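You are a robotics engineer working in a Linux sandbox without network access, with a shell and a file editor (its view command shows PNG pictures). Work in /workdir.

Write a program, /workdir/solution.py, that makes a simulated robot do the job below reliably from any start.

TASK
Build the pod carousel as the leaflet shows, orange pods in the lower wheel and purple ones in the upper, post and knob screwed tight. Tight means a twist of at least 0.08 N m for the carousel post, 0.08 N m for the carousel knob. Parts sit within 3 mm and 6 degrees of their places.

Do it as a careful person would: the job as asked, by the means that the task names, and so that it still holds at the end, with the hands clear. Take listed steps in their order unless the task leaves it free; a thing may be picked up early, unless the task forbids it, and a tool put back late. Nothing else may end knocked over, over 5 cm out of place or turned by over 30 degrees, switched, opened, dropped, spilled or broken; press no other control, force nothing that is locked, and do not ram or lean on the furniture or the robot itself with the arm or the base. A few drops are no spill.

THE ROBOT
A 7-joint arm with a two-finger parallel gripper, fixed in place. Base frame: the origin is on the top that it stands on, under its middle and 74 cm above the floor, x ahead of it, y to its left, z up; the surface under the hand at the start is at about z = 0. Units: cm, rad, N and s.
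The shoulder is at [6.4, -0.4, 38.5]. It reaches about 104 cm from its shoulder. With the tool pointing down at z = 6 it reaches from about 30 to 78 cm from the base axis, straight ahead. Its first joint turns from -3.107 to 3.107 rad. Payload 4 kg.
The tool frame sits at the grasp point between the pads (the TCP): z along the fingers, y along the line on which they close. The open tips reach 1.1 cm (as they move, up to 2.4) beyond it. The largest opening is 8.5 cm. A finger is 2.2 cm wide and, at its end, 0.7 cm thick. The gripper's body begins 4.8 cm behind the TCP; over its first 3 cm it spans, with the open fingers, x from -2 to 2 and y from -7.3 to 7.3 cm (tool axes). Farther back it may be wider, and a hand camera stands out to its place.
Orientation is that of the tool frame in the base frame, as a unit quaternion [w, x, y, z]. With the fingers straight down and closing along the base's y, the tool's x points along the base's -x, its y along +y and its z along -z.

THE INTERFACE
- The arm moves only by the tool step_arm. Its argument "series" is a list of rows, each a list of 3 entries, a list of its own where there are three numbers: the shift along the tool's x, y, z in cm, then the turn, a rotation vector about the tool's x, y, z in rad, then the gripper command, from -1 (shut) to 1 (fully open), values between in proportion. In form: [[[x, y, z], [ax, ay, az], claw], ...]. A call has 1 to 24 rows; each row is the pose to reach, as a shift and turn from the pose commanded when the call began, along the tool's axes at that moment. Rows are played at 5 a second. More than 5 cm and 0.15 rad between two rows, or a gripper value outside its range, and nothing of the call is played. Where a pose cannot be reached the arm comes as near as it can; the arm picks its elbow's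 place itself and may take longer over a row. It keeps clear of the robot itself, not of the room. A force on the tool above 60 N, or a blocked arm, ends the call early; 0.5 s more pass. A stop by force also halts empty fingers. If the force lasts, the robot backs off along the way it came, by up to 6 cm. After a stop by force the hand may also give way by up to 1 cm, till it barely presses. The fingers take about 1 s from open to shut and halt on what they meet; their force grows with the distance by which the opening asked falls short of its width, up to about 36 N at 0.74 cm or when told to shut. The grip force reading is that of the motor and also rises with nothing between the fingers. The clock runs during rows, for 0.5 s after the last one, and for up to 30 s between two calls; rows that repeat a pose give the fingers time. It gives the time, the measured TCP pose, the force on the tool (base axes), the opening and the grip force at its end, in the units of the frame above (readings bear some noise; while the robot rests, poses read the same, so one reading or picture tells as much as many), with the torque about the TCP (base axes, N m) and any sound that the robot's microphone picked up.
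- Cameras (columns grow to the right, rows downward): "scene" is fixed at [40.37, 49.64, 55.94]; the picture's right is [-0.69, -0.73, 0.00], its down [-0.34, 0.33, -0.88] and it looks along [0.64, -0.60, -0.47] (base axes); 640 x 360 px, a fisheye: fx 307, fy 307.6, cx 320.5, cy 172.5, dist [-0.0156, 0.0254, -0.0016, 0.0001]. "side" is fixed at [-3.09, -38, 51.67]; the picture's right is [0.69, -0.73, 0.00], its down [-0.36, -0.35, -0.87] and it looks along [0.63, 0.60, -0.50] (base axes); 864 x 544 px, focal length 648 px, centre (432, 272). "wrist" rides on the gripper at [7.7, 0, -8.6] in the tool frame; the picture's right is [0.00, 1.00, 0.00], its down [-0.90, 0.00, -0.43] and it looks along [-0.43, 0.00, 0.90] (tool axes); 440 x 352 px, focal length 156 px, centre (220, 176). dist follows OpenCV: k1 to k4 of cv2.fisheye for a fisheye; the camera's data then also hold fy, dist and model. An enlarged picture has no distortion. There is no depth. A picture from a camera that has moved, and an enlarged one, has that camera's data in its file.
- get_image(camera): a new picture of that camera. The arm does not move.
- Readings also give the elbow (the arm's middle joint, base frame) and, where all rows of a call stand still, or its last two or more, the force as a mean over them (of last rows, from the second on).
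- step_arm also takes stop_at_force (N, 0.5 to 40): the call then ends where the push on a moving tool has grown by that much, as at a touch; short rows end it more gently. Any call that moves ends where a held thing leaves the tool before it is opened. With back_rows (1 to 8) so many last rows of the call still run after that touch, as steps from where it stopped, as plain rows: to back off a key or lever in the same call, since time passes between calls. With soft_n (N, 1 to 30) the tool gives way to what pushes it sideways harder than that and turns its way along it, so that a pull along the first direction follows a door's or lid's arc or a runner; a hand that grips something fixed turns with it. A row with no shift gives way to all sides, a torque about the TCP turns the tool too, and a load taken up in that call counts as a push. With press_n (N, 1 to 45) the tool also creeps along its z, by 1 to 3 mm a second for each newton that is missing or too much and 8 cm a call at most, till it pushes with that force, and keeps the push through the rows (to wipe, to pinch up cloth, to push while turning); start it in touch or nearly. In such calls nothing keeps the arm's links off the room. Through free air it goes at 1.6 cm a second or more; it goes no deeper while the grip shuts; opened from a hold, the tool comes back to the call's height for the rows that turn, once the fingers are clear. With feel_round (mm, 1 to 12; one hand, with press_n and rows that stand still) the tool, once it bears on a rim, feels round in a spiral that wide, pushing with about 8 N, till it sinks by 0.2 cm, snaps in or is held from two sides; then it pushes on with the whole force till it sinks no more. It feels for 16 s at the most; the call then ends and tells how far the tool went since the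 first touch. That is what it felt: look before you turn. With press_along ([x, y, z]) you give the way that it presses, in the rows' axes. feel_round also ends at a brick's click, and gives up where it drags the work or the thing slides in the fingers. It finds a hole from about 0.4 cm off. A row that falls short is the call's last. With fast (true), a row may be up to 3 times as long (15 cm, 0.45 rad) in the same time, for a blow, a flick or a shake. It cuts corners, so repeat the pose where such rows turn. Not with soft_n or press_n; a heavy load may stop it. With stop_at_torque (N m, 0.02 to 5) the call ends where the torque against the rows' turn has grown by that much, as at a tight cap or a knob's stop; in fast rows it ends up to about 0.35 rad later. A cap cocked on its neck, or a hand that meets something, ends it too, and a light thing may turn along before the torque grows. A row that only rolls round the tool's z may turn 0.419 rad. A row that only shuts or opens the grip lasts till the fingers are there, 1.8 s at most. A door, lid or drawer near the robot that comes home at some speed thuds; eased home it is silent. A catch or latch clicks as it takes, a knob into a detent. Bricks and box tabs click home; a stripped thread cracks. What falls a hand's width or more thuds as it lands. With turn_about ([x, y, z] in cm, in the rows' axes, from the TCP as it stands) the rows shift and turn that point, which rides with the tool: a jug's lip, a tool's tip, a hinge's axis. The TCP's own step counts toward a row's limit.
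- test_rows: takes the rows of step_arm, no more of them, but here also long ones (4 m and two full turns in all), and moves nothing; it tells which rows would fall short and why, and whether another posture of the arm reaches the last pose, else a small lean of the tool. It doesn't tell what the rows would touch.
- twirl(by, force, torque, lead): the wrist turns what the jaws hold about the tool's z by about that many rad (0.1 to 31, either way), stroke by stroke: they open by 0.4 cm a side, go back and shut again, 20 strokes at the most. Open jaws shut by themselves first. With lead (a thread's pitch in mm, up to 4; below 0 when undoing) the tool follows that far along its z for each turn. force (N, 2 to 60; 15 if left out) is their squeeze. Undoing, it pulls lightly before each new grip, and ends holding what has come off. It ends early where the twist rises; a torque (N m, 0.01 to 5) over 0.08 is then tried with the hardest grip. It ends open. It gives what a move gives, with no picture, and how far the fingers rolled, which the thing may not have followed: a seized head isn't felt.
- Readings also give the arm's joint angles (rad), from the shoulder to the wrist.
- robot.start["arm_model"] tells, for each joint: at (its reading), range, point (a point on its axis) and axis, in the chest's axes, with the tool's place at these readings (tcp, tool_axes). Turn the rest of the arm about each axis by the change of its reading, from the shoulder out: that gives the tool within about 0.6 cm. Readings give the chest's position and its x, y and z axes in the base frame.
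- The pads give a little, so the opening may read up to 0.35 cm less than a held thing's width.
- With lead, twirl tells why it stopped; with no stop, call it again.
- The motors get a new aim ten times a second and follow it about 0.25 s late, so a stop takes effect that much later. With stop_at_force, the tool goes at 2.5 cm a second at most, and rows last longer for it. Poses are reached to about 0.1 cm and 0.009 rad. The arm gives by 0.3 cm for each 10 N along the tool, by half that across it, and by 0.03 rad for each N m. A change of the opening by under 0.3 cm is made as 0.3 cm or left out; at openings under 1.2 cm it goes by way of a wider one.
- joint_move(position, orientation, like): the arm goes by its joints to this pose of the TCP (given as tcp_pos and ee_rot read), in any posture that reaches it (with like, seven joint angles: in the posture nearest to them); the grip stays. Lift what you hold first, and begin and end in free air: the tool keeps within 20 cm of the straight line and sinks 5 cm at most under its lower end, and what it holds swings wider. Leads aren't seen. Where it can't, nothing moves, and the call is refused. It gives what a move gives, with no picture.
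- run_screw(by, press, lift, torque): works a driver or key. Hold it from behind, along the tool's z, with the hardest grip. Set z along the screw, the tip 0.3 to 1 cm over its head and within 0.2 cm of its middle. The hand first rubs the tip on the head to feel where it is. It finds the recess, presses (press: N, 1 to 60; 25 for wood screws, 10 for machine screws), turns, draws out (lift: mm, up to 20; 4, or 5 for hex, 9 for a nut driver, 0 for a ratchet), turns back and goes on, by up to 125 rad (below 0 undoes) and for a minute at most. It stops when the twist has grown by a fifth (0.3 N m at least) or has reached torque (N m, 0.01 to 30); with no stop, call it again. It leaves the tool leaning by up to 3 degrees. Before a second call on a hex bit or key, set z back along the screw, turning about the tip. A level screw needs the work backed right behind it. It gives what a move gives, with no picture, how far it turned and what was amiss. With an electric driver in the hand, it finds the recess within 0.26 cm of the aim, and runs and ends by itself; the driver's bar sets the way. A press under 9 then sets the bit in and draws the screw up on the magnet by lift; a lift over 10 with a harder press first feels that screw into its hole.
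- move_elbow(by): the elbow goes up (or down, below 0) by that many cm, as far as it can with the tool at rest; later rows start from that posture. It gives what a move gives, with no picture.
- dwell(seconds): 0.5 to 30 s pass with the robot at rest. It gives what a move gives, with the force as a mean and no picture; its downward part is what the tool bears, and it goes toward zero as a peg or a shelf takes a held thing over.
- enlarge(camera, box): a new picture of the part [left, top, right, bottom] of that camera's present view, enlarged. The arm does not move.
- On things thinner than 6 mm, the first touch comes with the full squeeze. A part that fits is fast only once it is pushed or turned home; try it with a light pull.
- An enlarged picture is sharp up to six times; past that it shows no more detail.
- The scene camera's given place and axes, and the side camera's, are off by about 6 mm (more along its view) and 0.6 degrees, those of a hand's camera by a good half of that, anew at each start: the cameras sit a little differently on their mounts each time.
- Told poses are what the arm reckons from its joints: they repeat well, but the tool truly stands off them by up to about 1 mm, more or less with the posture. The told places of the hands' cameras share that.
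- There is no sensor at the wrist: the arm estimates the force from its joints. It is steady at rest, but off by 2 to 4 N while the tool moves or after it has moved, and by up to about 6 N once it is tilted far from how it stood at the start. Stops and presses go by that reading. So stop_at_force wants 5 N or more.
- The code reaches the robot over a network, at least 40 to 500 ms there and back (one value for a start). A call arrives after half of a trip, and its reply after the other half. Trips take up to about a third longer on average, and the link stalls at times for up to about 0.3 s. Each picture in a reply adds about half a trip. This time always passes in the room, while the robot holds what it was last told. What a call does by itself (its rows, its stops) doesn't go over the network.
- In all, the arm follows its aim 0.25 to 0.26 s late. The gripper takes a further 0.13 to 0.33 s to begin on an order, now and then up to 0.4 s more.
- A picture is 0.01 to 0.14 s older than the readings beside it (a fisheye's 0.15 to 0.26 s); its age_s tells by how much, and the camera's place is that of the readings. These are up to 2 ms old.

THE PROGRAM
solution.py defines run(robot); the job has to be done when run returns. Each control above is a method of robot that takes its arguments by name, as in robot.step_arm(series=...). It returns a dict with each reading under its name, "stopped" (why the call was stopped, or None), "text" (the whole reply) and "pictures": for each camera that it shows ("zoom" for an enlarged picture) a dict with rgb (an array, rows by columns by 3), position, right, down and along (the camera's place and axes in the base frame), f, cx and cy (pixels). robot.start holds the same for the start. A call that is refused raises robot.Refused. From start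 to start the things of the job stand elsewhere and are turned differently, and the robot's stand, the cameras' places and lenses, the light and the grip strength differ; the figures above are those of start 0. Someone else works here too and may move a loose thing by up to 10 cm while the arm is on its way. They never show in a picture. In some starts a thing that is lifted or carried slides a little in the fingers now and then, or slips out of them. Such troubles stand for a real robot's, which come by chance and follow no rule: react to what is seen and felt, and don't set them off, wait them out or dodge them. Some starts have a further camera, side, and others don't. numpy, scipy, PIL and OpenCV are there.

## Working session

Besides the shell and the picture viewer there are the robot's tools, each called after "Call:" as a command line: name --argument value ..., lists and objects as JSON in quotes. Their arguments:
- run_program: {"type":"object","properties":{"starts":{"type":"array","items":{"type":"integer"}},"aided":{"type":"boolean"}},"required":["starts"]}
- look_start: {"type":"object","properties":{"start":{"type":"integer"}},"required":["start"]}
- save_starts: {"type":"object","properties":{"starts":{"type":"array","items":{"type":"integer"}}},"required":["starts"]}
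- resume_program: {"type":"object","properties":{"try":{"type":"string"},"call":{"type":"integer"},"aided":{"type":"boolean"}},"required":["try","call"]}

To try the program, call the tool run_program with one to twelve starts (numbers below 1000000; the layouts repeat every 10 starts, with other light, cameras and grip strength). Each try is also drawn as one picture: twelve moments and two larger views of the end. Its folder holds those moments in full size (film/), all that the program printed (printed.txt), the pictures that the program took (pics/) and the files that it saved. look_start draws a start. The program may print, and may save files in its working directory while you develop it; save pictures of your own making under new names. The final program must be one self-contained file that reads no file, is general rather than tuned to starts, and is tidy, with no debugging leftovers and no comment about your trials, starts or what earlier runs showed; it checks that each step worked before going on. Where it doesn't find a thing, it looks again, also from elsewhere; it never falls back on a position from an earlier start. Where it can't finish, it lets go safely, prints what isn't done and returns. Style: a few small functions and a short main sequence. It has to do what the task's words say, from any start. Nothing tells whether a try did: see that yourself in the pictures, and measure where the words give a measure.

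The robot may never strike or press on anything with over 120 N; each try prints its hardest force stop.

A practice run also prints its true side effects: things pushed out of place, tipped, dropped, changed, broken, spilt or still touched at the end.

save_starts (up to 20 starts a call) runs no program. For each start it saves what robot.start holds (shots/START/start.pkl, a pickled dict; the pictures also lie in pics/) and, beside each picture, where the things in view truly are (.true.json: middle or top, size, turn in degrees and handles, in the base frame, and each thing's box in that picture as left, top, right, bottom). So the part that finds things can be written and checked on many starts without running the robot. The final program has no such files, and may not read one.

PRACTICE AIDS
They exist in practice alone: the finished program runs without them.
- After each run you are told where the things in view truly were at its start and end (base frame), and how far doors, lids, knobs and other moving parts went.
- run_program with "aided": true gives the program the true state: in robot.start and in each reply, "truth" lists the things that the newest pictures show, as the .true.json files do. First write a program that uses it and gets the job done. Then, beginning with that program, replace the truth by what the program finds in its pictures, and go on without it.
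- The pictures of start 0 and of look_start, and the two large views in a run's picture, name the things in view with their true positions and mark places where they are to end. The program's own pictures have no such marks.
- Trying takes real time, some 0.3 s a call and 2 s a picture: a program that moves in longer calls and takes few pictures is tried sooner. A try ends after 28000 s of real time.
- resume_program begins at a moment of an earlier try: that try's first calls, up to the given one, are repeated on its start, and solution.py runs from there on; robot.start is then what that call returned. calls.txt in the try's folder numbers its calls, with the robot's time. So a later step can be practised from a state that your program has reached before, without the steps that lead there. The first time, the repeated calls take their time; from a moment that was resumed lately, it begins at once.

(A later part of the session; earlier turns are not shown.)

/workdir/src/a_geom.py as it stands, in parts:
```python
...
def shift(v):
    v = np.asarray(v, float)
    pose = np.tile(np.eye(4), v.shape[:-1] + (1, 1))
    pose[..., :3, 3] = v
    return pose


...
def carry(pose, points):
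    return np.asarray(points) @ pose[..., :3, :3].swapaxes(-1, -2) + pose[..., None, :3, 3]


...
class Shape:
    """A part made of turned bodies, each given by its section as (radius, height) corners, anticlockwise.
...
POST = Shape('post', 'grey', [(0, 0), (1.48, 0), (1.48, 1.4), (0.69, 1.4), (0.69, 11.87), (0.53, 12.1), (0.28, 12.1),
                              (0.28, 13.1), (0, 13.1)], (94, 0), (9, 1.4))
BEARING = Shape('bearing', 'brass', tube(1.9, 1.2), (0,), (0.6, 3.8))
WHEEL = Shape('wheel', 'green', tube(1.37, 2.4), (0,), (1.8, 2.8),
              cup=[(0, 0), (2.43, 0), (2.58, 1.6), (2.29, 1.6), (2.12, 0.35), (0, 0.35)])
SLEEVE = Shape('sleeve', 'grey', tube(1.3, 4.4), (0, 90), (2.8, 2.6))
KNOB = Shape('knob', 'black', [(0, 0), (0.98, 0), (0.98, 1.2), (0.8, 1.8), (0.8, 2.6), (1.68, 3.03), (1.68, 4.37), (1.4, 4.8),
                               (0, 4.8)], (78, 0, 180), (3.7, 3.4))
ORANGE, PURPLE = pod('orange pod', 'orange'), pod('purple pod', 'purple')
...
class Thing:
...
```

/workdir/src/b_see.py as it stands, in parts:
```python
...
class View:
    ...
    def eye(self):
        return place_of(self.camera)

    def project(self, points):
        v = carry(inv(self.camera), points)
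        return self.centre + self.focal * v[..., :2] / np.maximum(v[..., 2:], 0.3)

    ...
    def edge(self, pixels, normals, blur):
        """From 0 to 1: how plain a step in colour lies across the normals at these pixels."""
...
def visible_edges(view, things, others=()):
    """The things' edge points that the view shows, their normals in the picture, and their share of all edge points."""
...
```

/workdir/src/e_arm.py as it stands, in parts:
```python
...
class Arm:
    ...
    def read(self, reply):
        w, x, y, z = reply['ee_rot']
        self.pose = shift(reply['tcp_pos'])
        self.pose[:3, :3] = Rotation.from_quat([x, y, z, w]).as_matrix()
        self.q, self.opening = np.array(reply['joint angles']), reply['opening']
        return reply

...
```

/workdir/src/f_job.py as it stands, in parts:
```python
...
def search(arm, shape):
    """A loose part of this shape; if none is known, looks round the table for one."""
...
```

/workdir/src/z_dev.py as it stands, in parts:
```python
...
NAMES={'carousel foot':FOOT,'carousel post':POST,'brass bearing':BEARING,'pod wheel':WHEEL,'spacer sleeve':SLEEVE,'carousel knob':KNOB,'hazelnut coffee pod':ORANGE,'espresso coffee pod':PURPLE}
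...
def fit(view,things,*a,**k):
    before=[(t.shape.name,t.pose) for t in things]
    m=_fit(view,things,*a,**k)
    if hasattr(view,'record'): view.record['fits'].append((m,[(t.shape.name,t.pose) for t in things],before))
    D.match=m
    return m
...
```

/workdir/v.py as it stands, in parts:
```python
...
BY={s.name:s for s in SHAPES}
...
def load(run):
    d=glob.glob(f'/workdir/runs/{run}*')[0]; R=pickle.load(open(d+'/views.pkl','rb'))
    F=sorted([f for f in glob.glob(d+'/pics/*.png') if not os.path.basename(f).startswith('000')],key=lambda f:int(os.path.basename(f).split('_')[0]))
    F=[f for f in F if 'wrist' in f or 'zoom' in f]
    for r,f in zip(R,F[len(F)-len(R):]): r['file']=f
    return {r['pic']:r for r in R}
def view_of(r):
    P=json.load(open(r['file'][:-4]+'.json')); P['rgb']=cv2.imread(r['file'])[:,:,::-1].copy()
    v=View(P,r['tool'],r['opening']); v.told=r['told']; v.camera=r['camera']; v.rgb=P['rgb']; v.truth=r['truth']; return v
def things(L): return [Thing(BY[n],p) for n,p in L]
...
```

View /workdir/runs/010_start31/film.png

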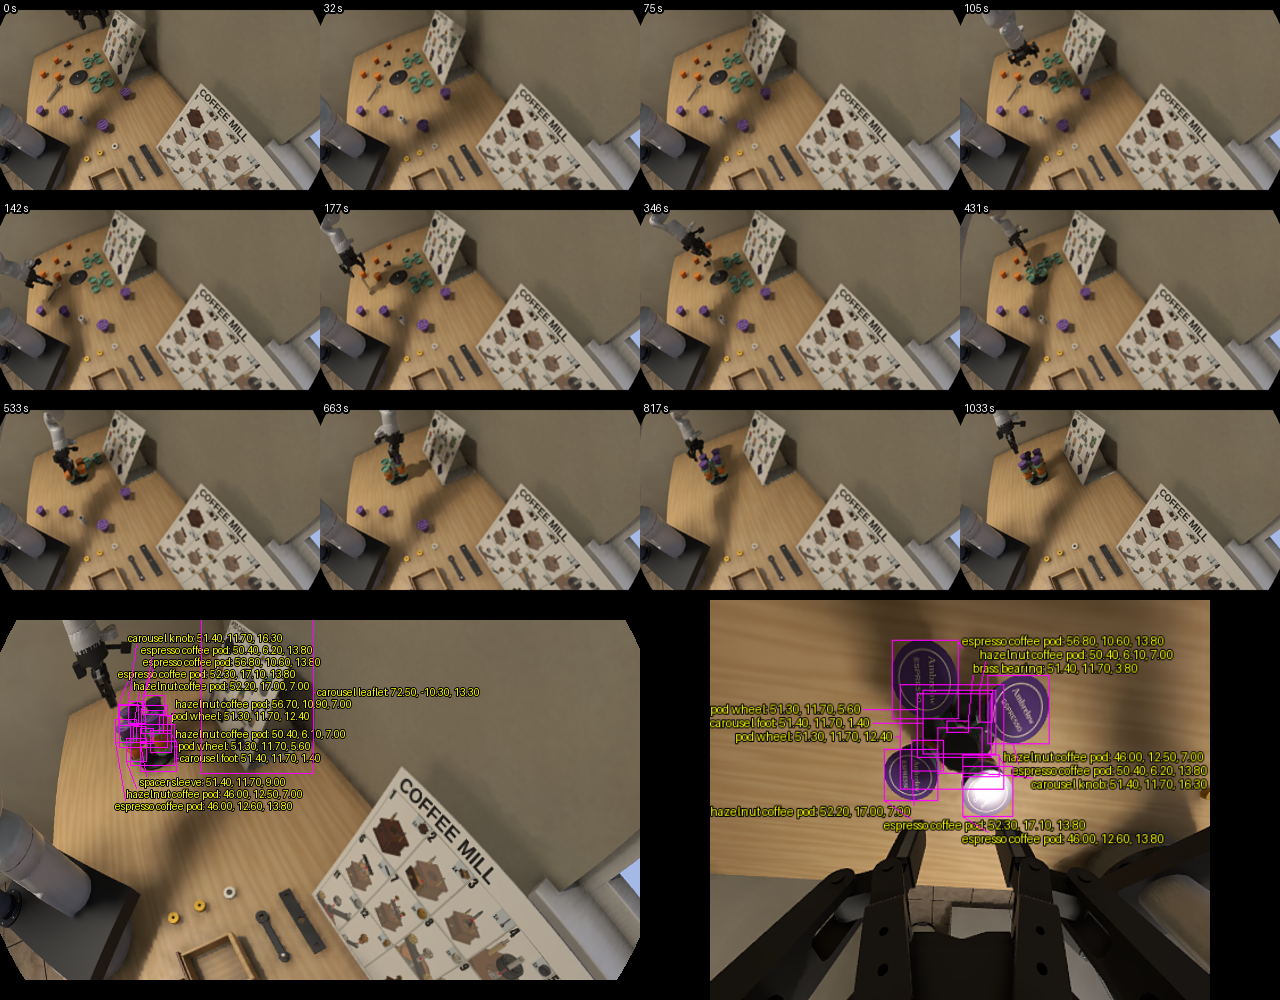

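```bash
cd /workdir && cat > st.py <<'EOF'
import sys,re,glob
for run in sys.argv[2:]:
  for d in sorted(glob.glob(f'/workdir/runs/{run}*')):
    print('##',d.split('/')[-1])
    for l in open(d+'/trace.txt'):
        if re.search(sys.argv[1],l):
            l=re.sub(r'<[^>]*>|None| +(?= )',' ',l.rstrip()); l=re.sub(r' +',' ',l).replace('[ ','[').replace(' ]',']')
            print(l[:190])
EOF
python st.py '= calib|= confirm|= measure_hold|AID' 010_start31 | cut -c1-150; python st.py '= calib|= find_foot' 010_start24; python v.py 010_start24 4 400 $(python - <<'EOF'
import pickle
R=pickle.load(open('/workdir/runs/010_start24/views.pkl','rb'))
print(*[r['pic'] for r in R if r['step']==0][-8:])
EOF
)
```

```text
## 010_start31
64 125 = calibrate mount [0. 0.19 0.6] [-0.03 -0.04 0.26] foot [51.38 11.91 1.4]
70 142 = confirm pic25 m0.55 err[0.03 -0.07 0.02] tilt 94/94
75 150 = measure_hold pic26 m0.50 hold [-2.97 0.05 0.46] axis [-0.9 0. -0.44] err[0. -0.11 0.02] tilt 94/94
91 177 = confirm pic29 m0.56 err[0.1 -0.07 0.05] tilt 0/0
95 181 = confirm pic31 m0.54 err[0.1 -0.07 0.05] tilt 0/0
100 189 = measure_hold pic32 m0.53 hold [0.02 0.07 1.37] axis [-0. 0. -1.] err[0.12 -0.07 0.05] tilt 0/0
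103 192 AID hold err[0.13 -0.14 0.] tilt 0/0
117 322 = confirm pic37 m0.65 err[-0. -0.1 0.] tilt 0/0
122 330 = measure_hold pic38 m0.62 hold [-0.56 0.03 2.17] axis [0.5 0. -0.87] err[0.01 -0.06 0.] tilt 0/1
152 377 = confirm pic49 m0.58 err[0.05 -0.13 0.] tilt 0/0 yaw 0/0
157 384 = measure_hold pic50 m0.58 hold [-0.55 0.06 1.86] axis [0.64 -0. -0.77] err[-0. -0.09 0.] tilt 0/0 yaw 0/0
176 417 = confirm pic55 m0.32
176 417 AID confirm err[0.21 0.1 0.] tilt 0/0
181 424 = measure_hold pic56 m0.42 hold [-0.08 0.05 1.] axis [0.5 0. -0.87] err[-0.04 -0.08 0.] tilt 0/0
197 451 = confirm pic61 m0.28
197 451 AID confirm err[0.38 0.03 0.] tilt 0/0
202 459 = measure_hold pic62 m0.36 hold [0.09 -0.02 1.05] axis [0. -0. -1.] err[0.01 -0.12 0.] tilt 0/0
218 482 = confirm pic67 m0.32
218 482 AID confirm err[-0.13 0.16 -0.] tilt 0/0
223 490 = measure_hold pic68 m0.41 hold [0.19 0.07 1.04] axis [0.17 -0. -0.99] err[0.19 -0.07 -0.] tilt 0/0
223 490 AID hold err[0.19 -0.07 -0.] tilt 0/0
239 513 = confirm pic73 m0.31
239 513 AID confirm err[-0.1 0.11 0.] tilt 0/0
244 520 = measure_hold pic74 m0.38 hold [0.13 0. 1.07] axis [-0.18 0. -0.98] err[0.06 -0.08 0.] tilt 0/0
249 527 AID hold err[0.19 -0.08 0.01] tilt 0/0
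260 541 = confirm pic79 m0.45 err[0.13 -0.02 0.] tilt 0/0
265 550 = measure_hold pic80 m0.51 hold [-0.09 0.04 1.34] axis [-0.5 -0. -0.87] err[0.01 -0.08 0.] tilt 0/0
284 591 = confirm pic85 m0.55 err[-0.02 -0.01 0.] tilt 0/0 yaw 0/0
289 598 = measure_hold pic86 m0.59 hold [-0.3 -0.03 1.92] axis [0.34 0. -0.94] err[0.04 -0.04 0.] tilt 0/0 yaw 0/0
308 636 = confirm pic91 m0.33
312 640 = confirm pic93 m0.28
317 648 = measure_hold pic94 m0.33 hold [0.08 0.06 1.05] axis [0.17 0. -0.99] err[0.08 0.16 -0.] tilt 0/0
317 648 AID hold err[0.08 0.16 -0.] tilt 0/0
336 682 = confirm pic99 m0.27
341 690 = measure_hold pic100 m0.41 hold [0.01 0.06 1.04] axis [-0.35 -0. -0.94] err[-0.04 -0.07 0.] tilt 0/0
357 717 = confirm pic105 m0.26
357 717 AID confirm err[0.15 -0.08 0.] tilt 0/0
362 725 = measure_hold pic106 m0.39 hold [0.07 0.02 1.02] axis [-0.34 0. -0.94] err[0.12 0.01 0.] tilt 0/0
377 747 = confirm pic111 m0.29
377 747 AID confirm err[0.16 -0.07 -0.] tilt 0/0
381 750 = confirm pic113 m0.28
386 758 = measure_hold pic114 m0.43 hold [0.06 0.11 1.05] axis [-0.5 -0. -0.87] err[0.04 -0.13 -0.] tilt 0/0
403 782 = confirm pic119 m0.51 err[0.11 -0.09 0.01] tilt 78/78
408 791 = measure_hold pic120 m0.41 hold [0.07 0.06 1.22] axis [0.85 -0.03 -0.53] err[0.08 -0.2 0.01] tilt 78/78
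408 791 AID hold err[0.08 -0.2 0.01] tilt 78/78
423 814 = confirm pic123 m0.49 err[-0. -0.09 -0.] tilt 0/0
428 822 = measure_hold pic124 m0.51 hold [-0.03 0.01 1.21] axis [0. 0. -1.] err[-0.02 -0.08 -0.] tilt 0/0
## 010_start24
21 50 = find_foot 
52 104 = calibrate mount [-0.07 -0.36 0.] [-0.26 0.1 0.31] foot [39.59 -3.94 1.4]
```

View /workdir/tmp/a.png

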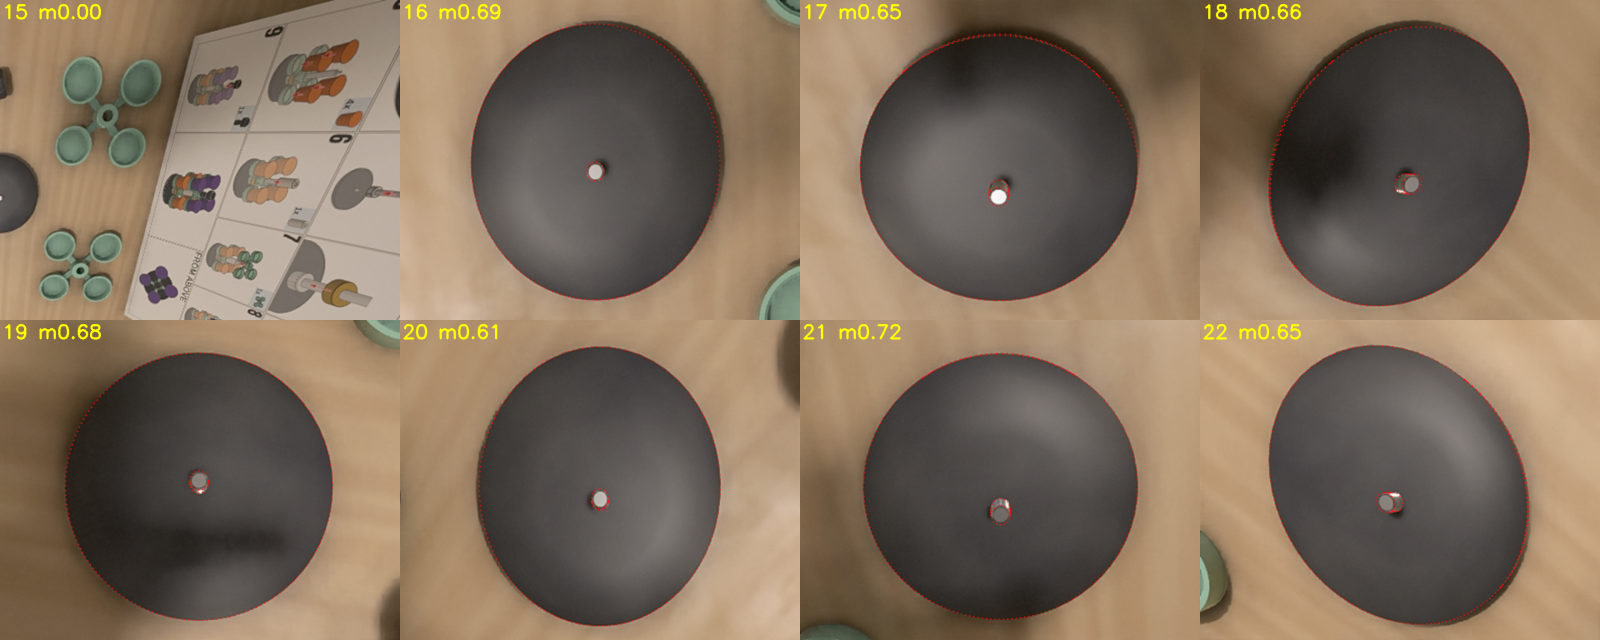

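```bash
cd /workdir && python v.py 010_start31 4 400 55 61 91 105 56 62 94 106 57n 63n 95n 107n
```

```text
(no output)
```

View /workdir/tmp/a.png

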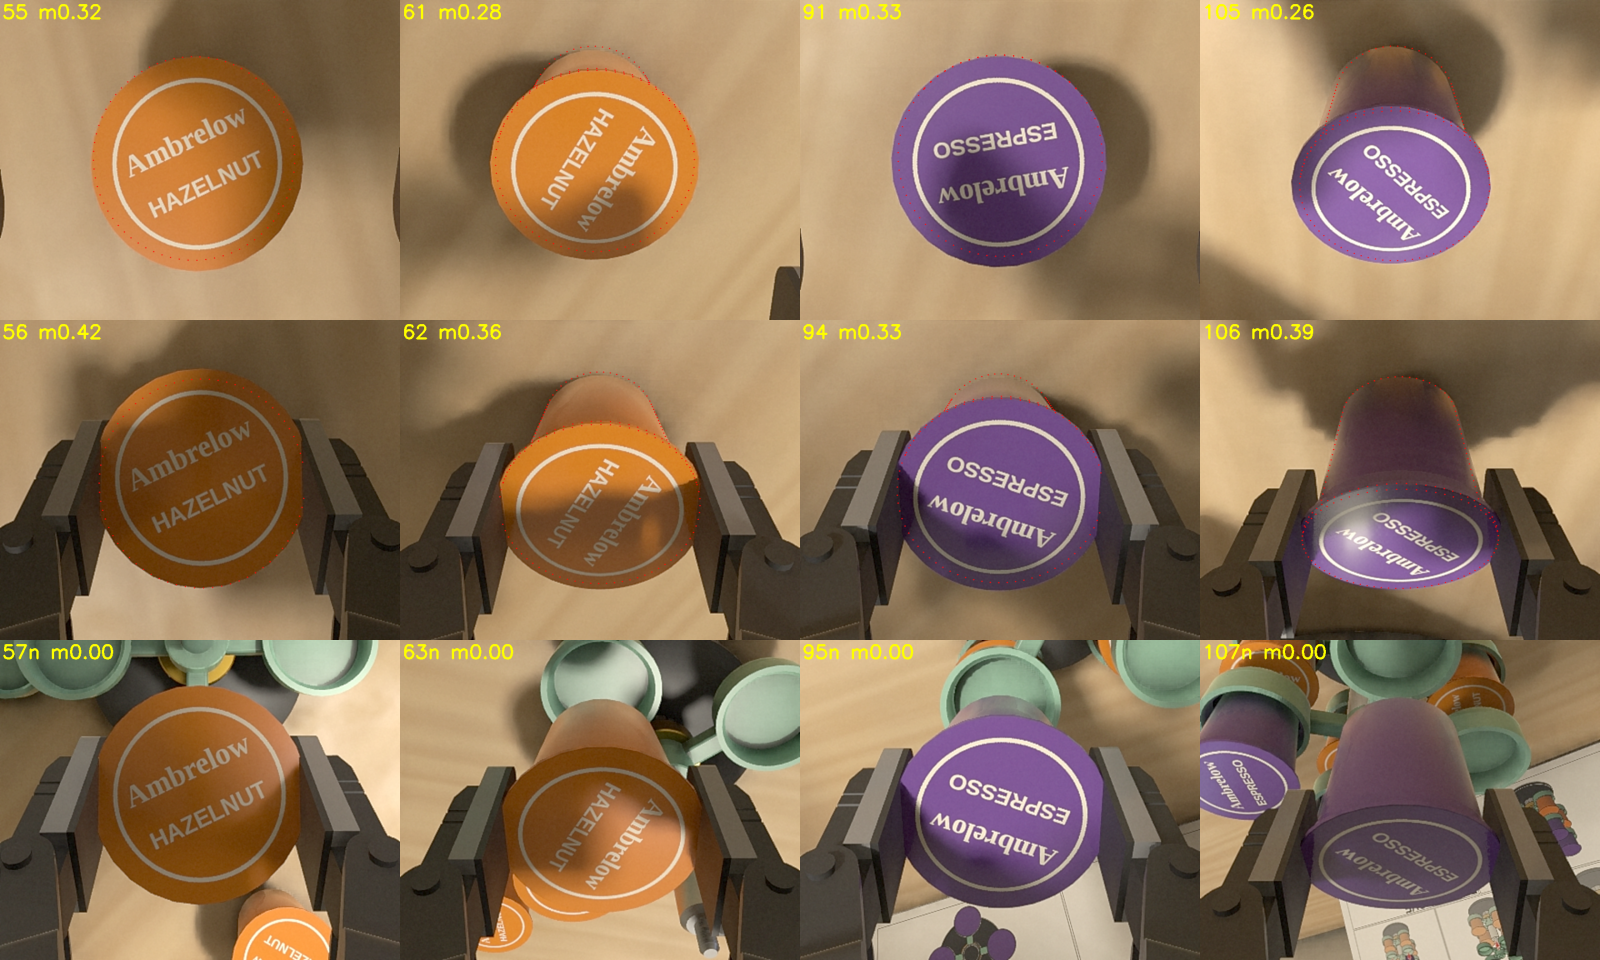

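```bash
cd /workdir && cat > sl.py <<'EOF'
"""true slides in the hand, per hold"""
exec(open('/workdir/v.py').read().split("if __name__")[0])
for run in sys.argv[1:]:
  for d in sorted(glob.glob(f'runs/{run}*')):
    R=pickle.load(open(d+'/views.pkl','rb')); ref=None; out=[]
    for r in R:
        if not r['load']: ref=None; continue
        n,p=r['load'][0]; th=Thing(BY[n],p); c=[t for t in r['truth'] if NAMES.get(t['name']) is th.shape]
        if not c: continue
        t=min(c,key=lambda t:norm(th.middle-t['centre'])); loc=carry(inv(r['tool']),[t['centre']])[0]
        if ref is None: ref=(loc,r['tool'][:3,:3].T@p[:3,2],r['pic']); last=loc; continue
        tilt=np.degrees(np.arccos((r['tool'][:3,:3]@ref[1])[2].clip(-1,1)))
        if (norm(loc-ref[0])>0.17 or abs(tilt-t.get('tilt',0))>2) and (norm(loc-last)>.12): out.append('%s pic%d>%d d%s tilt %.0f/%d'%(n,ref[2],r['pic'],(loc-ref[0]).round(2),tilt,t.get('tilt',0)))
        last=loc
    print(d[5:],'; '.join(out))
EOF
python sl.py 009 010; grep -B1 ' measure_hold$' runs/010_start24/trace.txt | grep step | sed 's/.* o /o /' | tr '\n' ';'; echo;  grep -B1 ' measure_hold$' runs/010_start31/trace.txt | grep step | sed 's/.* o /o /' | tr '\n' ';'; echo; awk '$1>=256 && $1<=275' runs/010_start24/trace.txt | cut -c1-150; awk '$1>=416 && $1<=423' runs/010_start24/trace.txt | cut -c1-150
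```

```text
009_start21 post pic26>28 d[ 0.11  0.09 -0.15] tilt 86/88; post pic26>29 d[ 0.12  0.   -0.26] tilt 86/88
010_start24 purple pod pic124>125 d[ 6.22 -2.23  7.1 ] tilt 0/0
010_start31 
o 1.4 g 31.1 ;o 1.4 g 31.9 ;o 3.75 g 31.1 ;o 2.79 g 31.9 ;o 4.84 g 18.9 ;o 4.8 g 18.6 ;o 4.77 g 18.3 ;o 4.77 g 17.7 ;o 2.57 g 32.4 ;o 2.39 g 31.3 ;o 2.39 g 31.8 ;o 2.57 g 31.7 ;o 2.79 g 31.5 ;o 4.71 g 18.4 ;o 4.77 g 17.0 ;o 4.8 g 16.7 ;o 4.84 g 17.0 ;o 3.35 g 32.1 ;o 3.35 g 32.0 ;o 3.32 g 30.8 ;
o 1.39 g 35.6 ;o 1.39 g 35.9 ;o 3.53 g 36.1 ;o 2.81 g 35.8 ;o 4.85 g 17.6 ;o 4.79 g 17.2 ;o 4.79 g 17.4 ;o 4.85 g 17.5 ;o 2.41 g 36.3 ;o 2.81 g 35.5 ;o 4.85 g 17.6 ;o 4.85 g 17.2 ;o 4.85 g 17.4 ;o 4.79 g 17.2 ;o 3.37 g 36.0 ;o 3.37 g 35.2 ;
256 552   . step_  p [ 69.47 -21.65  10.88] F [ 0.9  2.3 -0.3] o 4.25 g 0.1 
257 553   . step_  p [ 69.65 -21.57  10.44] F [1.1 2.2 0.3] o 4.25 g 0.0 
258 556   . step_ stop_at_force=6 p [ 69.62 -21.57   3.94] F [0.3 1.5 1.4] o 4.25 g 0.0 
259 558   . step_  p [ 69.61 -21.58   3.91] F [0.3 1.5 1.5] o 2.57 g 32.4 
259 558   measure_hold
260 558   = measure_hold None pic77 m0.31 hold [-0.2  -0.05  1.4 ] axis [-0.5   0.   -0.86] err[0.09 0.02 0.  ] tilt 0/0
261 559   . step_  p [ 69.65 -21.51   6.92] F [ 0.9  1.9 -0.4] o 2.57 g 31.9 
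261 559  mount
261 559   bring
262 561    . step_  p [ 69.64 -21.48  18.  ] F [ 2.1  1.  -2.1] o 2.57 g 32.1 
263 564    . joint  p [ 50.36 -11.47  18.88] F [0.8 1.1 0.2] o 0.0 g 24.3 the held thing left the tool; the commanded pose is now the measured one
263 564   !! bring Retry the sleeve left the fingers
263 564  !! mount Retry the sleeve left the fingers
263 564  take sleeve
263 564   search sleeve
264 566    . joint  p [51.73 -9.47 26.41] F [ 0.7  1.6 -1.4] o 0.0 g 25.3 
266 566   = search <sleeve [50.55 -9.07  1.3 ] m0.51> 
266 566   plan_grasp <sleeve [50.55 -9.07  1.3 ] m0.51>
266 566   = plan_grasp ([50.2  -9.2   2.76] yaw19 lean-10, 4.20) 
267 569   . step_  p [51.72 -9.49 26.36] F [ 0.6  1.6 -1.3] o 6.48 g 0.0 
268 574   . joint  p [50.18 -9.18  9.75] F [-0.3  0.2  1.7] o 6.48 g 0.1 
268 574   confirm <sleeve [50.55 -9.07  1.3 ] m0.51>
270 574   = confirm <sleeve [50.6  -9.13  1.3 ] m0.47> pic81 m0.47 err[-0.1  -0.03  0.1 ] tilt 90/90
270 574   plan_grasp <sleeve [50.6  -9.13  1.3 ] m0.47>
270 574   = plan_grasp ([50.24 -9.25  2.76] yaw19 lean-10, 4.20) 
271 577   . step_  p [50.18 -9.19  9.75] F [-0.4  0.1  1.7] o 4.19 g 0.0 
272 578   . step_  p [50.23 -9.21  9.24] F [ 0.5 -0.3  1.2] o 4.19 g 0.0 
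273 581   . step_ stop_at_force=6 p [50.26 -9.3   2.72] F [-1.7  0.1  0.2] o 4.19 g 0.1 
274 583   . step_  p [50.21 -9.27  2.8 ] F [-0.8  0.3  0.3] o 2.39 g 31.3 
274 583   measure_hold
275 583   = measure_hold None pic82 m0.45 hold [-0.05 -0.02  1.53] axis [-0.98  0.    0.17] err[-0.23 -0.05  0.  ] tilt 90/90
275 583   AID hold err[-0.23 -0.05  0.  ] tilt 90/90
416 794   . step_  p [ 46.34 -28.77  11.16] F [-0.2  0.1  1.9] o 6.51 g 0.0 
417 797   . step_ stop_at_force=6 p [ 46.31 -28.78   4.68] F [-0.3  0.9 -0.3] o 6.51 g 0.0 
418 799   . step_  p [ 46.31 -28.79   4.72] F [-0.3  1.   0.1] o 4.77 g 17.0 
418 799   measure_hold
419 799   = measure_hold None pic124 m0.30 hold [ 0.14 -0.03  1.06] axis [ 0.18  0.   -0.98] err[-0.1  -0.14 -0.  ] tilt 0/0
420 800   . step_  p [ 46.28 -28.75   7.77] F [ 1.6 -1.4  1.2] o 4.77 g 16.2 
420 800  mount
420 800   bring
421 802    . step_  p [ 46.34 -28.77  21.3 ] F [-1.1 -0.5  0.6] o 4.56 g 0.1 stopped in row 6: the held thing left the tool; the commanded pose is now
422 805    . joint  p [44.4  -0.94 24.05] F [ 0.6 -0.1  0.7] o 4.56 g 0.0 
423 806    . step_  p [44.43 -0.99 22.2 ] F [-1.7  0.7  0.4] o 4.56 g 0.0 
423 806   = bring ([44.24 -1.3  11.6 ] yaw90 lean-180, False) 
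423 806   check_hold
```

```bash
cd /workdir && awk '$1>=304 && $1<=362' runs/010_start24/trace.txt | grep -E 'step|joint|= |AID' | sed 's/<[^>]*>//; s/  */ /g' | cut -c1-170 | tail -52
```

```text
325 670 . step_ p [ 61.05 -15.99 6.89] F [ 0.1 0.4 -1.8] o 2.57 g 31.7 
326 671 . step_ p [ 61.1 -16.03 18.01] F [ 0.6 2. -0.8] o 2.57 g 31.7 
327 674 . joint p [39.53 -4.84 20.43] F [ 2.8 3. -0.2] o 2.57 g 31.7 
327 674 = bring ([39.67 -4.05 6.85] yaw149 lean180, False) 
328 674 = check_hold None pic93 m0.36 hold [-0.12 -0.02 1.38] axis [-0.5 0. -0.87] err[-0.05 0.25 -0.01] tilt 0/0
328 674 AID hold err[-0.05 0.25 -0.01] tilt 0/0
329 674 = sight_carousel True pic94 m0.37 [39.7 -3.64] err[-0. 0.36 0. ] tilt 0/0 err[-0. 0.36 0.05] tilt 0/0 yaw 26/27
330 675 . step_ p [39.5 -4.15 20.36] F [0.7 1.6 0. ] o 2.57 g 31.9 
330 675 = bring ([39.7 -3.64 6.85] yaw149 lean180, True) 
331 678 . step_ stop_at_force=6 p [39.57 -4.27 17.76] F [0.2 0. 0.5] o 2.57 g 31.4 stopped in row 11: the force on the tool changed by as much as was asked; the commanded
331 678 = lower 6.98 
332 679 . step_ p [39.45 -4.18 20.37] F [ 1.3 0.6 -1.1] o 2.57 g 32.0 
333 679 = check_hold None pic95 m0.37 hold [ 0.08 -0.1 1.26] axis [-0.5 0. -0.87] err[ 0.03 -0.04 -0.06] tilt 0/0
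334 679 = sight_carousel True pic96 m0.36 [39.67 -3.93] err[-0.03 0.07 0. ] tilt 0/0 err[-0.03 0.07 0.05] tilt 0/0 yaw 25/27
335 681 . joint p [39.36 -4.41 20.34] F [ 0.3 0.6 -1.2] o 2.57 g 32.3 
335 681 = bring ([39.67 -3.93 6.85] yaw135 lean180, False) 
336 681 = check_hold None pic97 m0.36 hold [ 0.08 -0.1 1.26] axis [-0.5 0. -0.87] err[ 0.07 -0.03 0.01] tilt 0/0
337 681 = sight_carousel True pic98 m0.43 [39.62 -4. ] err[-0.08 -0. 0. ] tilt 0/0 err[-0.08 -0. 0.05] tilt 0/0 yaw 27/27
338 683 . step_ p [39.33 -4.5 20.38] F [ 0.8 0.5 -0.8] o 2.57 g 31.9 
338 683 = bring ([39.62 -4. 6.85] yaw135 lean180, True) 
339 686 . step_ stop_at_force=6 p [39.35 -4.52 17.51] F [ 3. 1. -0.1] o 2.57 g 31.6 stopped in row 12: the force on the tool changed by as much as was asked; the commande
339 686 = lower 6.73 
340 687 . step_ p [39.26 -4.47 20.38] F [ 0.9 2. -0.2] o 2.57 g 31.1 
341 687 = check_hold None pic99 m0.43 hold [ 0.08 -0.1 1.26] axis [-0.5 0. -0.87] err[ 0.06 -0.09 -0.05] tilt 0/0
342 687 = sight_carousel True pic100 m0.44 [39.6 -3.99] err[-0.1 0.01 0. ] tilt 0/0 err[-0.1 0.01 0.05] tilt 0/0 yaw 27/27
343 689 . step_ p [39.27 -4.46 20.36] F [ 0.7 2.1 -0.1] o 2.57 g 31.9 
343 689 = bring ([39.6 -3.99 6.85] yaw135 lean180, True) 
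344 694 . step_ stop_at_force=6 p [39.36 -4.52 14. ] F [ 3.6 0.7 -0.4] o 2.57 g 31.4 stopped in row 24: the force on the tool changed by as much as was asked; the command
344 694 = lower 3.22 
345 695 . step_ p [39.27 -4.38 20.38] F [ 2.3 0.3 -1.2] o 2.57 g 31.5 
346 695 = check_hold None pic101 m0.44 hold [ 0.08 -0.1 1.26] axis [-0.5 0. -0.87] err[-0.03 -0. 0.05] tilt 0/0
347 695 = sight_carousel True pic102 m0.44 [39.54 -4.02] err[-0.06 -0.02 0. ] tilt 0/0 err[-0.06 -0.02 0.05] tilt 0/0 yaw 27/27
348 697 . step_ p [39.16 -4.39 20.33] F [ 0.8 0.5 -1.5] o 2.57 g 31.8 
348 697 = bring ([39.54 -4.02 6.85] yaw135 lean180, True) 
349 700 . step_ stop_at_force=6 p [39.19 -4.46 17.63] F [-0.6 1.9 0.9] o 2.57 g 31.4 stopped in row 12: the force on the tool changed by as much as was asked; the command
349 700 = lower 6.85 
350 701 . step_ p [39.12 -4.39 20.33] F [ 1. 1.9 -1. ] o 2.57 g 31.8 
351 701 = check_hold None pic103 m0.44 hold [ 0.08 -0.1 1.26] axis [-0.5 0. -0.87] err[ 0.01 -0.02 -0. ] tilt 0/1
352 701 = sight_carousel True pic104 m0.41 [39.53 -4.04] err[-0.07 -0.04 0. ] tilt 0/0 err[-0.07 -0.04 0.05] tilt 0/0 yaw 27/27
353 703 . step_ p [39.12 -4.44 24. ] F [ 0.8 -0.1 0.4] o 2.57 g 32.0 
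354 706 . joint p [40.05 -4.31 23.96] F [-2.8 -1. 2.7] o 2.57 g 31.7 
355 706 . step_ p [40.03 -4.3 20.36] F [-2. 0.9 1.4] o 2.57 g 31.6 
355 706 = bring ([39.53 -4.04 6.85] yaw-135 lean180, False) 
356 706 = check_hold None pic105 m0.41 hold [ 0.08 -0.1 1.26] axis [-0.5 0. -0.87] err[0.05 0.1 0.03] tilt 0/0
357 706 = sight_carousel True pic106 m0.50 [39.53 -4.02] err[-0.07 -0.02 0. ] tilt 0/0 err[-0.07 -0.02 0.05] tilt 0/0 yaw 27/27
358 708 . step_ p [40.03 -4.3 20.4 ] F [-1.7 0.5 1.3] o 2.57 g 31.8 
358 708 = bring ([39.53 -4.02 6.85] yaw-135 lean180, True) 
359 714 . step_ stop_at_force=6 p [40.09 -4.3 13.37] F [0.5 1.7 2.5] o 2.57 g 32.1 
360 716 . step_ stop_at_force=6 p [40.09 -4.29 10.76] F [-1.6 0.4 1.8] o 2.57 g 31.9 
360 716 = lower -0.02 
361 717 . step_ p [39.96 -4.35 10.72] F [-3.6 -0.7 0.4] o 3.44 g 0.0 
362 719 . step_ p [40.04 -4.31 20.43] F [-2. 1.1 1.5] o 3.47 g 0.0 
```

```bash
cd /workdir && cat > ds.py <<'EOF'
"""dataset helpers: tagged views from traces"""
exec(open('/workdir/v.py').read().split("if __name__")[0])
import re
def tagged(runs,tag):
    for run in runs:
        for d in sorted(glob.glob(f'/workdir/runs/{run}*')):
            if not os.path.exists(d+'/views.pkl'): continue
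            R=load(d.split('/')[-1])
            for l in open(d+'/trace.txt'):
                m=re.search(r'= (%s) .*?pic(\d+)'%tag,l)
                if m and int(m[2]) in R: r=R[int(m[2])]; r['run']=d.split('/')[-1]; r['tag']=m[1]; yield r
def true_of(r,th):
    c=[t for t in r['truth'] if NAMES.get(t['name']) is th.shape]
    return min(c,key=lambda t:norm(th.middle-t['centre'])) if c else None
EOF
cat > tmp/t13.py <<'EOF'
exec(open('ds.py').read())
from scipy.optimize import minimize
which=sys.argv[1]
M={'pod':(lambda p:Shape('p','orange',[(0,0),(p[0],0),(p[1],p[3]-p[4]),(p[2],p[3]-p[4]),(p[2],p[3]),(0,p[3])]),[1.8,2.15,2.5,4.4,.1],(ORANGE,PURPLE)),
 'sleeve':(lambda p:Shape('p','grey',[(p[0],0),(p[1],0),(p[1],p[2]),(p[0],p[2])]),[.75,1.3,4.4],(SLEEVE,)),
 'bearing':(lambda p:Shape('p','grey',[(p[0],0),(p[1],0),(p[1],p[2]),(p[0],p[2])]),[.75,1.9,1.2],(BEARING,)),
 'wheel':(lambda p:Shape('p','grey',[(p[0],0),(p[1],0),(p[1],p[2]),(p[0],p[2])],cup=[(0,0),(p[3],0),(p[4],p[6]),(p[5],p[6]),(p[7],p[8]),(0,p[8])]),[.75,1.37,2.4,2.43,2.58,2.29,1.6,2.12,.35],(WHEEL,)),
 'post':(lambda p:Shape('p','grey',[(0,0),(p[0],0),(p[0],p[1]),(p[2],p[1]),(p[2],p[3]),(p[4],p[5]),(p[6],p[5]),(p[6],p[7]),(0,p[7])]),[1.48,1.4,.69,11.87,.53,12.1,.28,13.1],(POST,)),
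 'knob':(lambda p:Shape('p','grey',[(0,0),(p[0],0),(p[0],p[1]),(p[2],p[3]),(p[2],p[4]),(p[5],p[6]),(p[5],p[7]),(p[8],p[9]),(0,p[9])]),[.98,1.2,.8,1.8,2.6,1.68,3.03,4.37,1.4,4.8],(KNOB,))}
make,p,shapes=M[which]; p=np.array(p,float); S=[]
for r in tagged(['009','010'],'confirm|measure_hold'):
    if not r['fits']: continue
    th=things(r['fits'][-1][1])[0]
    if th.shape not in shapes: continue
    t=true_of(r,th)
    if t is None or norm(th.middle-t['centre'])>1: continue
    th.pose=shift((t['centre']-th.middle)*[1,1,0])@th.pose; S.append((view_of(r),th))
S=S[:36]
def score(p,blur):
    sh=make(p); v=[]
    for view,th in S:
        P,n,_=visible_edges(view,[Thing(sh,th.pose)]); v.append(view.edge(view.project(P)[None],n,blur).mean())
    return -np.mean(v)
for it,blur in enumerate((2.,1.,1.)):
    sh=make(p); ms=[]
    for view,th in S:
        th.shape=sh; lying=abs(th.pose[2,2])<.7; ms.append(fit(view,[th],[.06,.06,0,0,0,.01*(lying or which=='wheel')]))
    print(which,len(S),p,'match',np.percentile(ms,[0,25,50,100]))
    for k in range(len(p)):
        d=np.arange(-4,5)*(.03 if it==0 else .012); sc=[score(p+np.eye(len(p))[k]*x,blur)+.02*x*x for x in d]; p[k]+=d[np.argmin(sc)]
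print(which,p)
EOF
export OMP_NUM_THREADS=1; (for w in pod bearing knob; do python tmp/t13.py $w | sed -n '1p;3,4p'; done > tmp/a.txt &) ; for w in sleeve wheel post; do python tmp/t13.py $w | sed -n '1p;3,4p'; done; sleep 20; cat tmp/a.txt; python - <<'EOF'
import pickle
R=pickle.load(open('/workdir/runs/010_start31/views.pkl','rb'))
print({t['name']:t['size'] for r in R[:30] for t in r['truth']})
EOF
```

```text
sleeve 11 [0.75 1.3  4.4 ] match [0.313 0.445 0.51  0.634]
sleeve 11 [0.732 1.312 4.4  ] match [0.338 0.447 0.514 0.642]
sleeve [0.744 1.312 4.4  ]
wheel 8 [0.75 1.37 2.4  2.43 2.58 2.29 1.6  2.12 0.35] match [0.326 0.36  0.463 0.583]
wheel 8 [0.708 1.394 2.448 2.406 2.61  2.278 1.648 2.12  0.362] match [0.365 0.422 0.488 0.541]
wheel [0.708 1.394 2.448 2.442 2.61  2.29  1.648 2.096 0.41 ]
post 22 [ 1.48  1.4   0.69 11.87  0.53 12.1   0.28 13.1 ] match [0.323 0.391 0.503 0.566]
post 22 [ 1.462  1.4    0.672 11.762  0.518 12.1    0.19  13.022] match [0.348 0.383 0.502 0.576]
post [ 1.462  1.4    0.684 11.714  0.506 12.1    0.19  13.022]
pod 36 [1.8  2.15 2.5  4.4  0.1 ] match [0.307 0.385 0.468 0.816]
pod 36 [1.83  2.258 2.53  4.43  0.1  ] match [0.381 0.503 0.599 0.815]
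pod [1.83  2.282 2.53  4.43  0.1  ]
bearing 5 [0.75 1.9  1.2 ] match [0.222 0.619 0.655 0.667]
bearing 5 [0.75 1.87 1.23] match [0.538 0.653 0.704 0.758]
bearing [0.75 1.87 1.23]
knob 14 [0.98 1.2  0.8  1.8  2.6  1.68 3.03 4.37 1.4  4.8 ] match [0.342 0.49  0.514 0.608]
knob 14 [0.992 1.218 0.836 1.824 2.6   1.662 3.126 4.256 1.412 4.8  ] match [0.332 0.537 0.585 0.657]
knob [0.992 1.206 0.836 1.836 2.6   1.674 3.15  4.22  1.412 4.8  ]
{'carousel foot': [12.0, 12.0, 2.8], 'brass bearing': [3.8, 3.8, 1.2], 'spacer sleeve': [2.6, 2.6, 4.4], 'pod wheel': [16.2, 16.0, 2.4], 'hazelnut coffee pod': [4.9, 4.8, 4.4], 'espresso coffee pod': [4.9, 4.8, 4.4], 'carousel post': [3.0, 3.0, 13.1], 'carousel knob': [3.4, 3.4, 4.8], 'carousel leaflet': [42.0, 19.3, 26.5]}
```

```bash
cd /workdir && grep -B2 -A1 twirl runs/010_start31/trace.txt | grep -E 'step|twirl' | cut -c1-170; grep -h -i -A3 'twirl\|rolled' runs/00[4-7]_start0/printed.txt | cut -c1-420 | head -20
```

```text
107 259    . twirl by=31 force=20 torque=0.15 lead=1.25 p [51.44 11.54 12.45] F [ 0.2 -0.3  0. ] o 2.21 g 0.1 
108 312    . twirl by=31 force=20 torque=0.15 lead=1.25 p [51.39 11.69 12.36] F [-0.6  0.2 -0.7] o 2.21 g 0.0 the twist at the wrist rose to the torque asked for
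109 313    . step_  p [51.39 11.69 12.36] F [-0.6  0.2 -0.6] o 3.0 g 0.1 
437 897    . twirl by=31 force=20 torque=0.15 lead=1.0 p [51.44 11.62 19.25] F [-0.5  1.1 -0.3] o 4.88 g 0.0 
438 959    . twirl by=31 force=20 torque=0.15 lead=1.0 p [51.39 11.7  19.21] F [-0.5  0.6 -0.3] o 4.88 g 0.2 
439 1028    . twirl by=31 force=20 torque=0.15 lead=1.0 p [51.37 11.66 19.17] F [-0.4  0.5 -1.3] o 4.92 g 0.1 the twist at the wrist rose to the torque asked for
440 1028    . step_  p [51.37 11.66 19.16] F [-0.4  0.5 -1.4] o 4.92 g 0.1 
twirl | time: 166.0 | tcp_pos: [51.95, 17.13, 12.26] | force: [-0.3, -0.5, -0.2] | torque: [0.12, -0.11, 0.01] | opening: 2.21 | finger_force: 0.1 | j: [0.859, 0.922, 0.822, 1.738, -0.86, 0.862, -2.81] | fingers rolled: 16.057 | strokes: 6
    [('carousel foot', [51.9, 17.1, 1.4], -140.0, 0), ('carousel post', [51.9, 17.1, 8.5], -100.0, 0), ('carousel knob', [61.6, 27.5, 1.5], -74.0, 78), ('carousel leaflet', [79.6, -3.2, 13.3], -135.0, 0)]
twirl | time: 221.5 | tcp_pos: [51.97, 17.2, 12.05] | force: [-0.6, 1.3, -1.2] | torque: [-0.16, -0.14, -0.1] | opening: 2.21 | finger_force: 0.1 | j: [0.71, 0.852, 0.562, 1.709, -0.6, 0.763, -1.864] | fingers rolled: 8.954 | strokes: 5 | stopped: the twist at the wrist rose to the torque asked for
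    [('carousel foot', [51.8, 17.0, 1.4], -142.0, 0), ('carousel post', [51.8, 17.0, 8.4], 101.0, 0), ('carousel knob', [61.6, 27.5, 1.5], -74.0, 78), ('carousel leaflet', [79.6, -3.2, 13.3], -135.0, 0)]
twirl | time: 234.2 | tcp_pos: [51.99, 17.22, 12.05] | force: [0.2, 0.3, 0.5] | torque: [0.0, 0.02, -0.05] | opening: 2.21 | finger_force: 0.1 | j: [0.716, 0.855, 0.574, 1.705, -0.613, 0.771, -1.904] | fingers rolled: 0.035 | strokes: 2 | stopped: the twist at the wrist rose to the torque asked for
    [('carousel foot', [51.8, 17.0, 1.4], -143.0, 0), ('carousel post', [51.8, 17.0, 8.4], 100.0, 0), ('carousel knob', [61.6, 27.5, 1.5], -74.0, 78), ('carousel leaflet', [79.6, -3.2, 13.3], -135.0, 0)]
 | time: 240.9 | tcp_pos: [55.02, -0.01, 26.02] | force: [0.3, 0.2, -0.9] | torque: [0.0, 0.02, -0.01] | opening: 4.01 | finger_force: 0.1 | j: [0.002, 0.567, 0.005, 1.576, -0.002, 1.0, -0.988]
 | time: 246.4 | tcp_pos: [54.94, -0.02, 18.02] | force: [-0.5, -1.4, -1.5] | torque: [0.3, -0.01, -0.06] | opening: 4.01 | finger_force: 0.1 | j: [-0.267, 0.733, -0.421, 1.656, 0.377, 0.831, 0.262]
```

```bash
cd /workdir && python - <<'EOF'
import pickle
for s in (31,24):
    R=pickle.load(open(f'runs/010_start{s}/views.pkl','rb')); last=None; out=[]
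    for r in R:
        v=[(tuple(t['centre'][:2]),t['yaw']) for t in r['truth'] if t['name']=='carousel foot']
        if v and v!=last: out.append(f"s{r['step']}p{r['pic']} {v[0][0]} {v[0][1]:.0f}"); last=v
    print(s,'; '.join(out))
    print([t for t in R[-1]['truth'] if t['name'] in('carousel knob','carousel post')])
EOF
cat runs/010_start31/printed.txt | head
```

```text
31 s0p1 (51.3, 12.0) -141; s1p35 (51.4, 11.7) -142; s14p127 (51.4, 11.7) -150
[{'name': 'carousel post', 'centre': [51.4, 11.7, 8.4], 'size': [3.0, 3.0, 13.1], 'yaw': -121.0, 'tilt': 0, 'foot_top_z': [1.8, 14.9]}, {'name': 'carousel knob', 'centre': [51.4, 11.7, 16.3], 'size': [3.4, 3.4, 4.8], 'yaw': 94.0, 'tilt': 0, 'foot_top_z': [13.9, 18.7]}]
24 s0p1 (39.7, -3.9) -42; s1p32 (39.7, -4.0) -45; s8p101 (39.6, -4.0) -45; s14p161 (39.3, -4.1) -57
[{'name': 'carousel post', 'centre': [39.3, -4.1, 8.4], 'size': [3.0, 3.0, 13.1], 'yaw': 125.0, 'tilt': 0, 'foot_top_z': [1.8, 14.9]}, {'name': 'carousel knob', 'centre': [39.3, -4.1, 16.3], 'size': [3.4, 3.4, 4.8], 'yaw': -177.0, 'tilt': 0, 'foot_top_z': [13.9, 18.7]}]
calls 445 pics 128 time 1032.8 cpu 40
```

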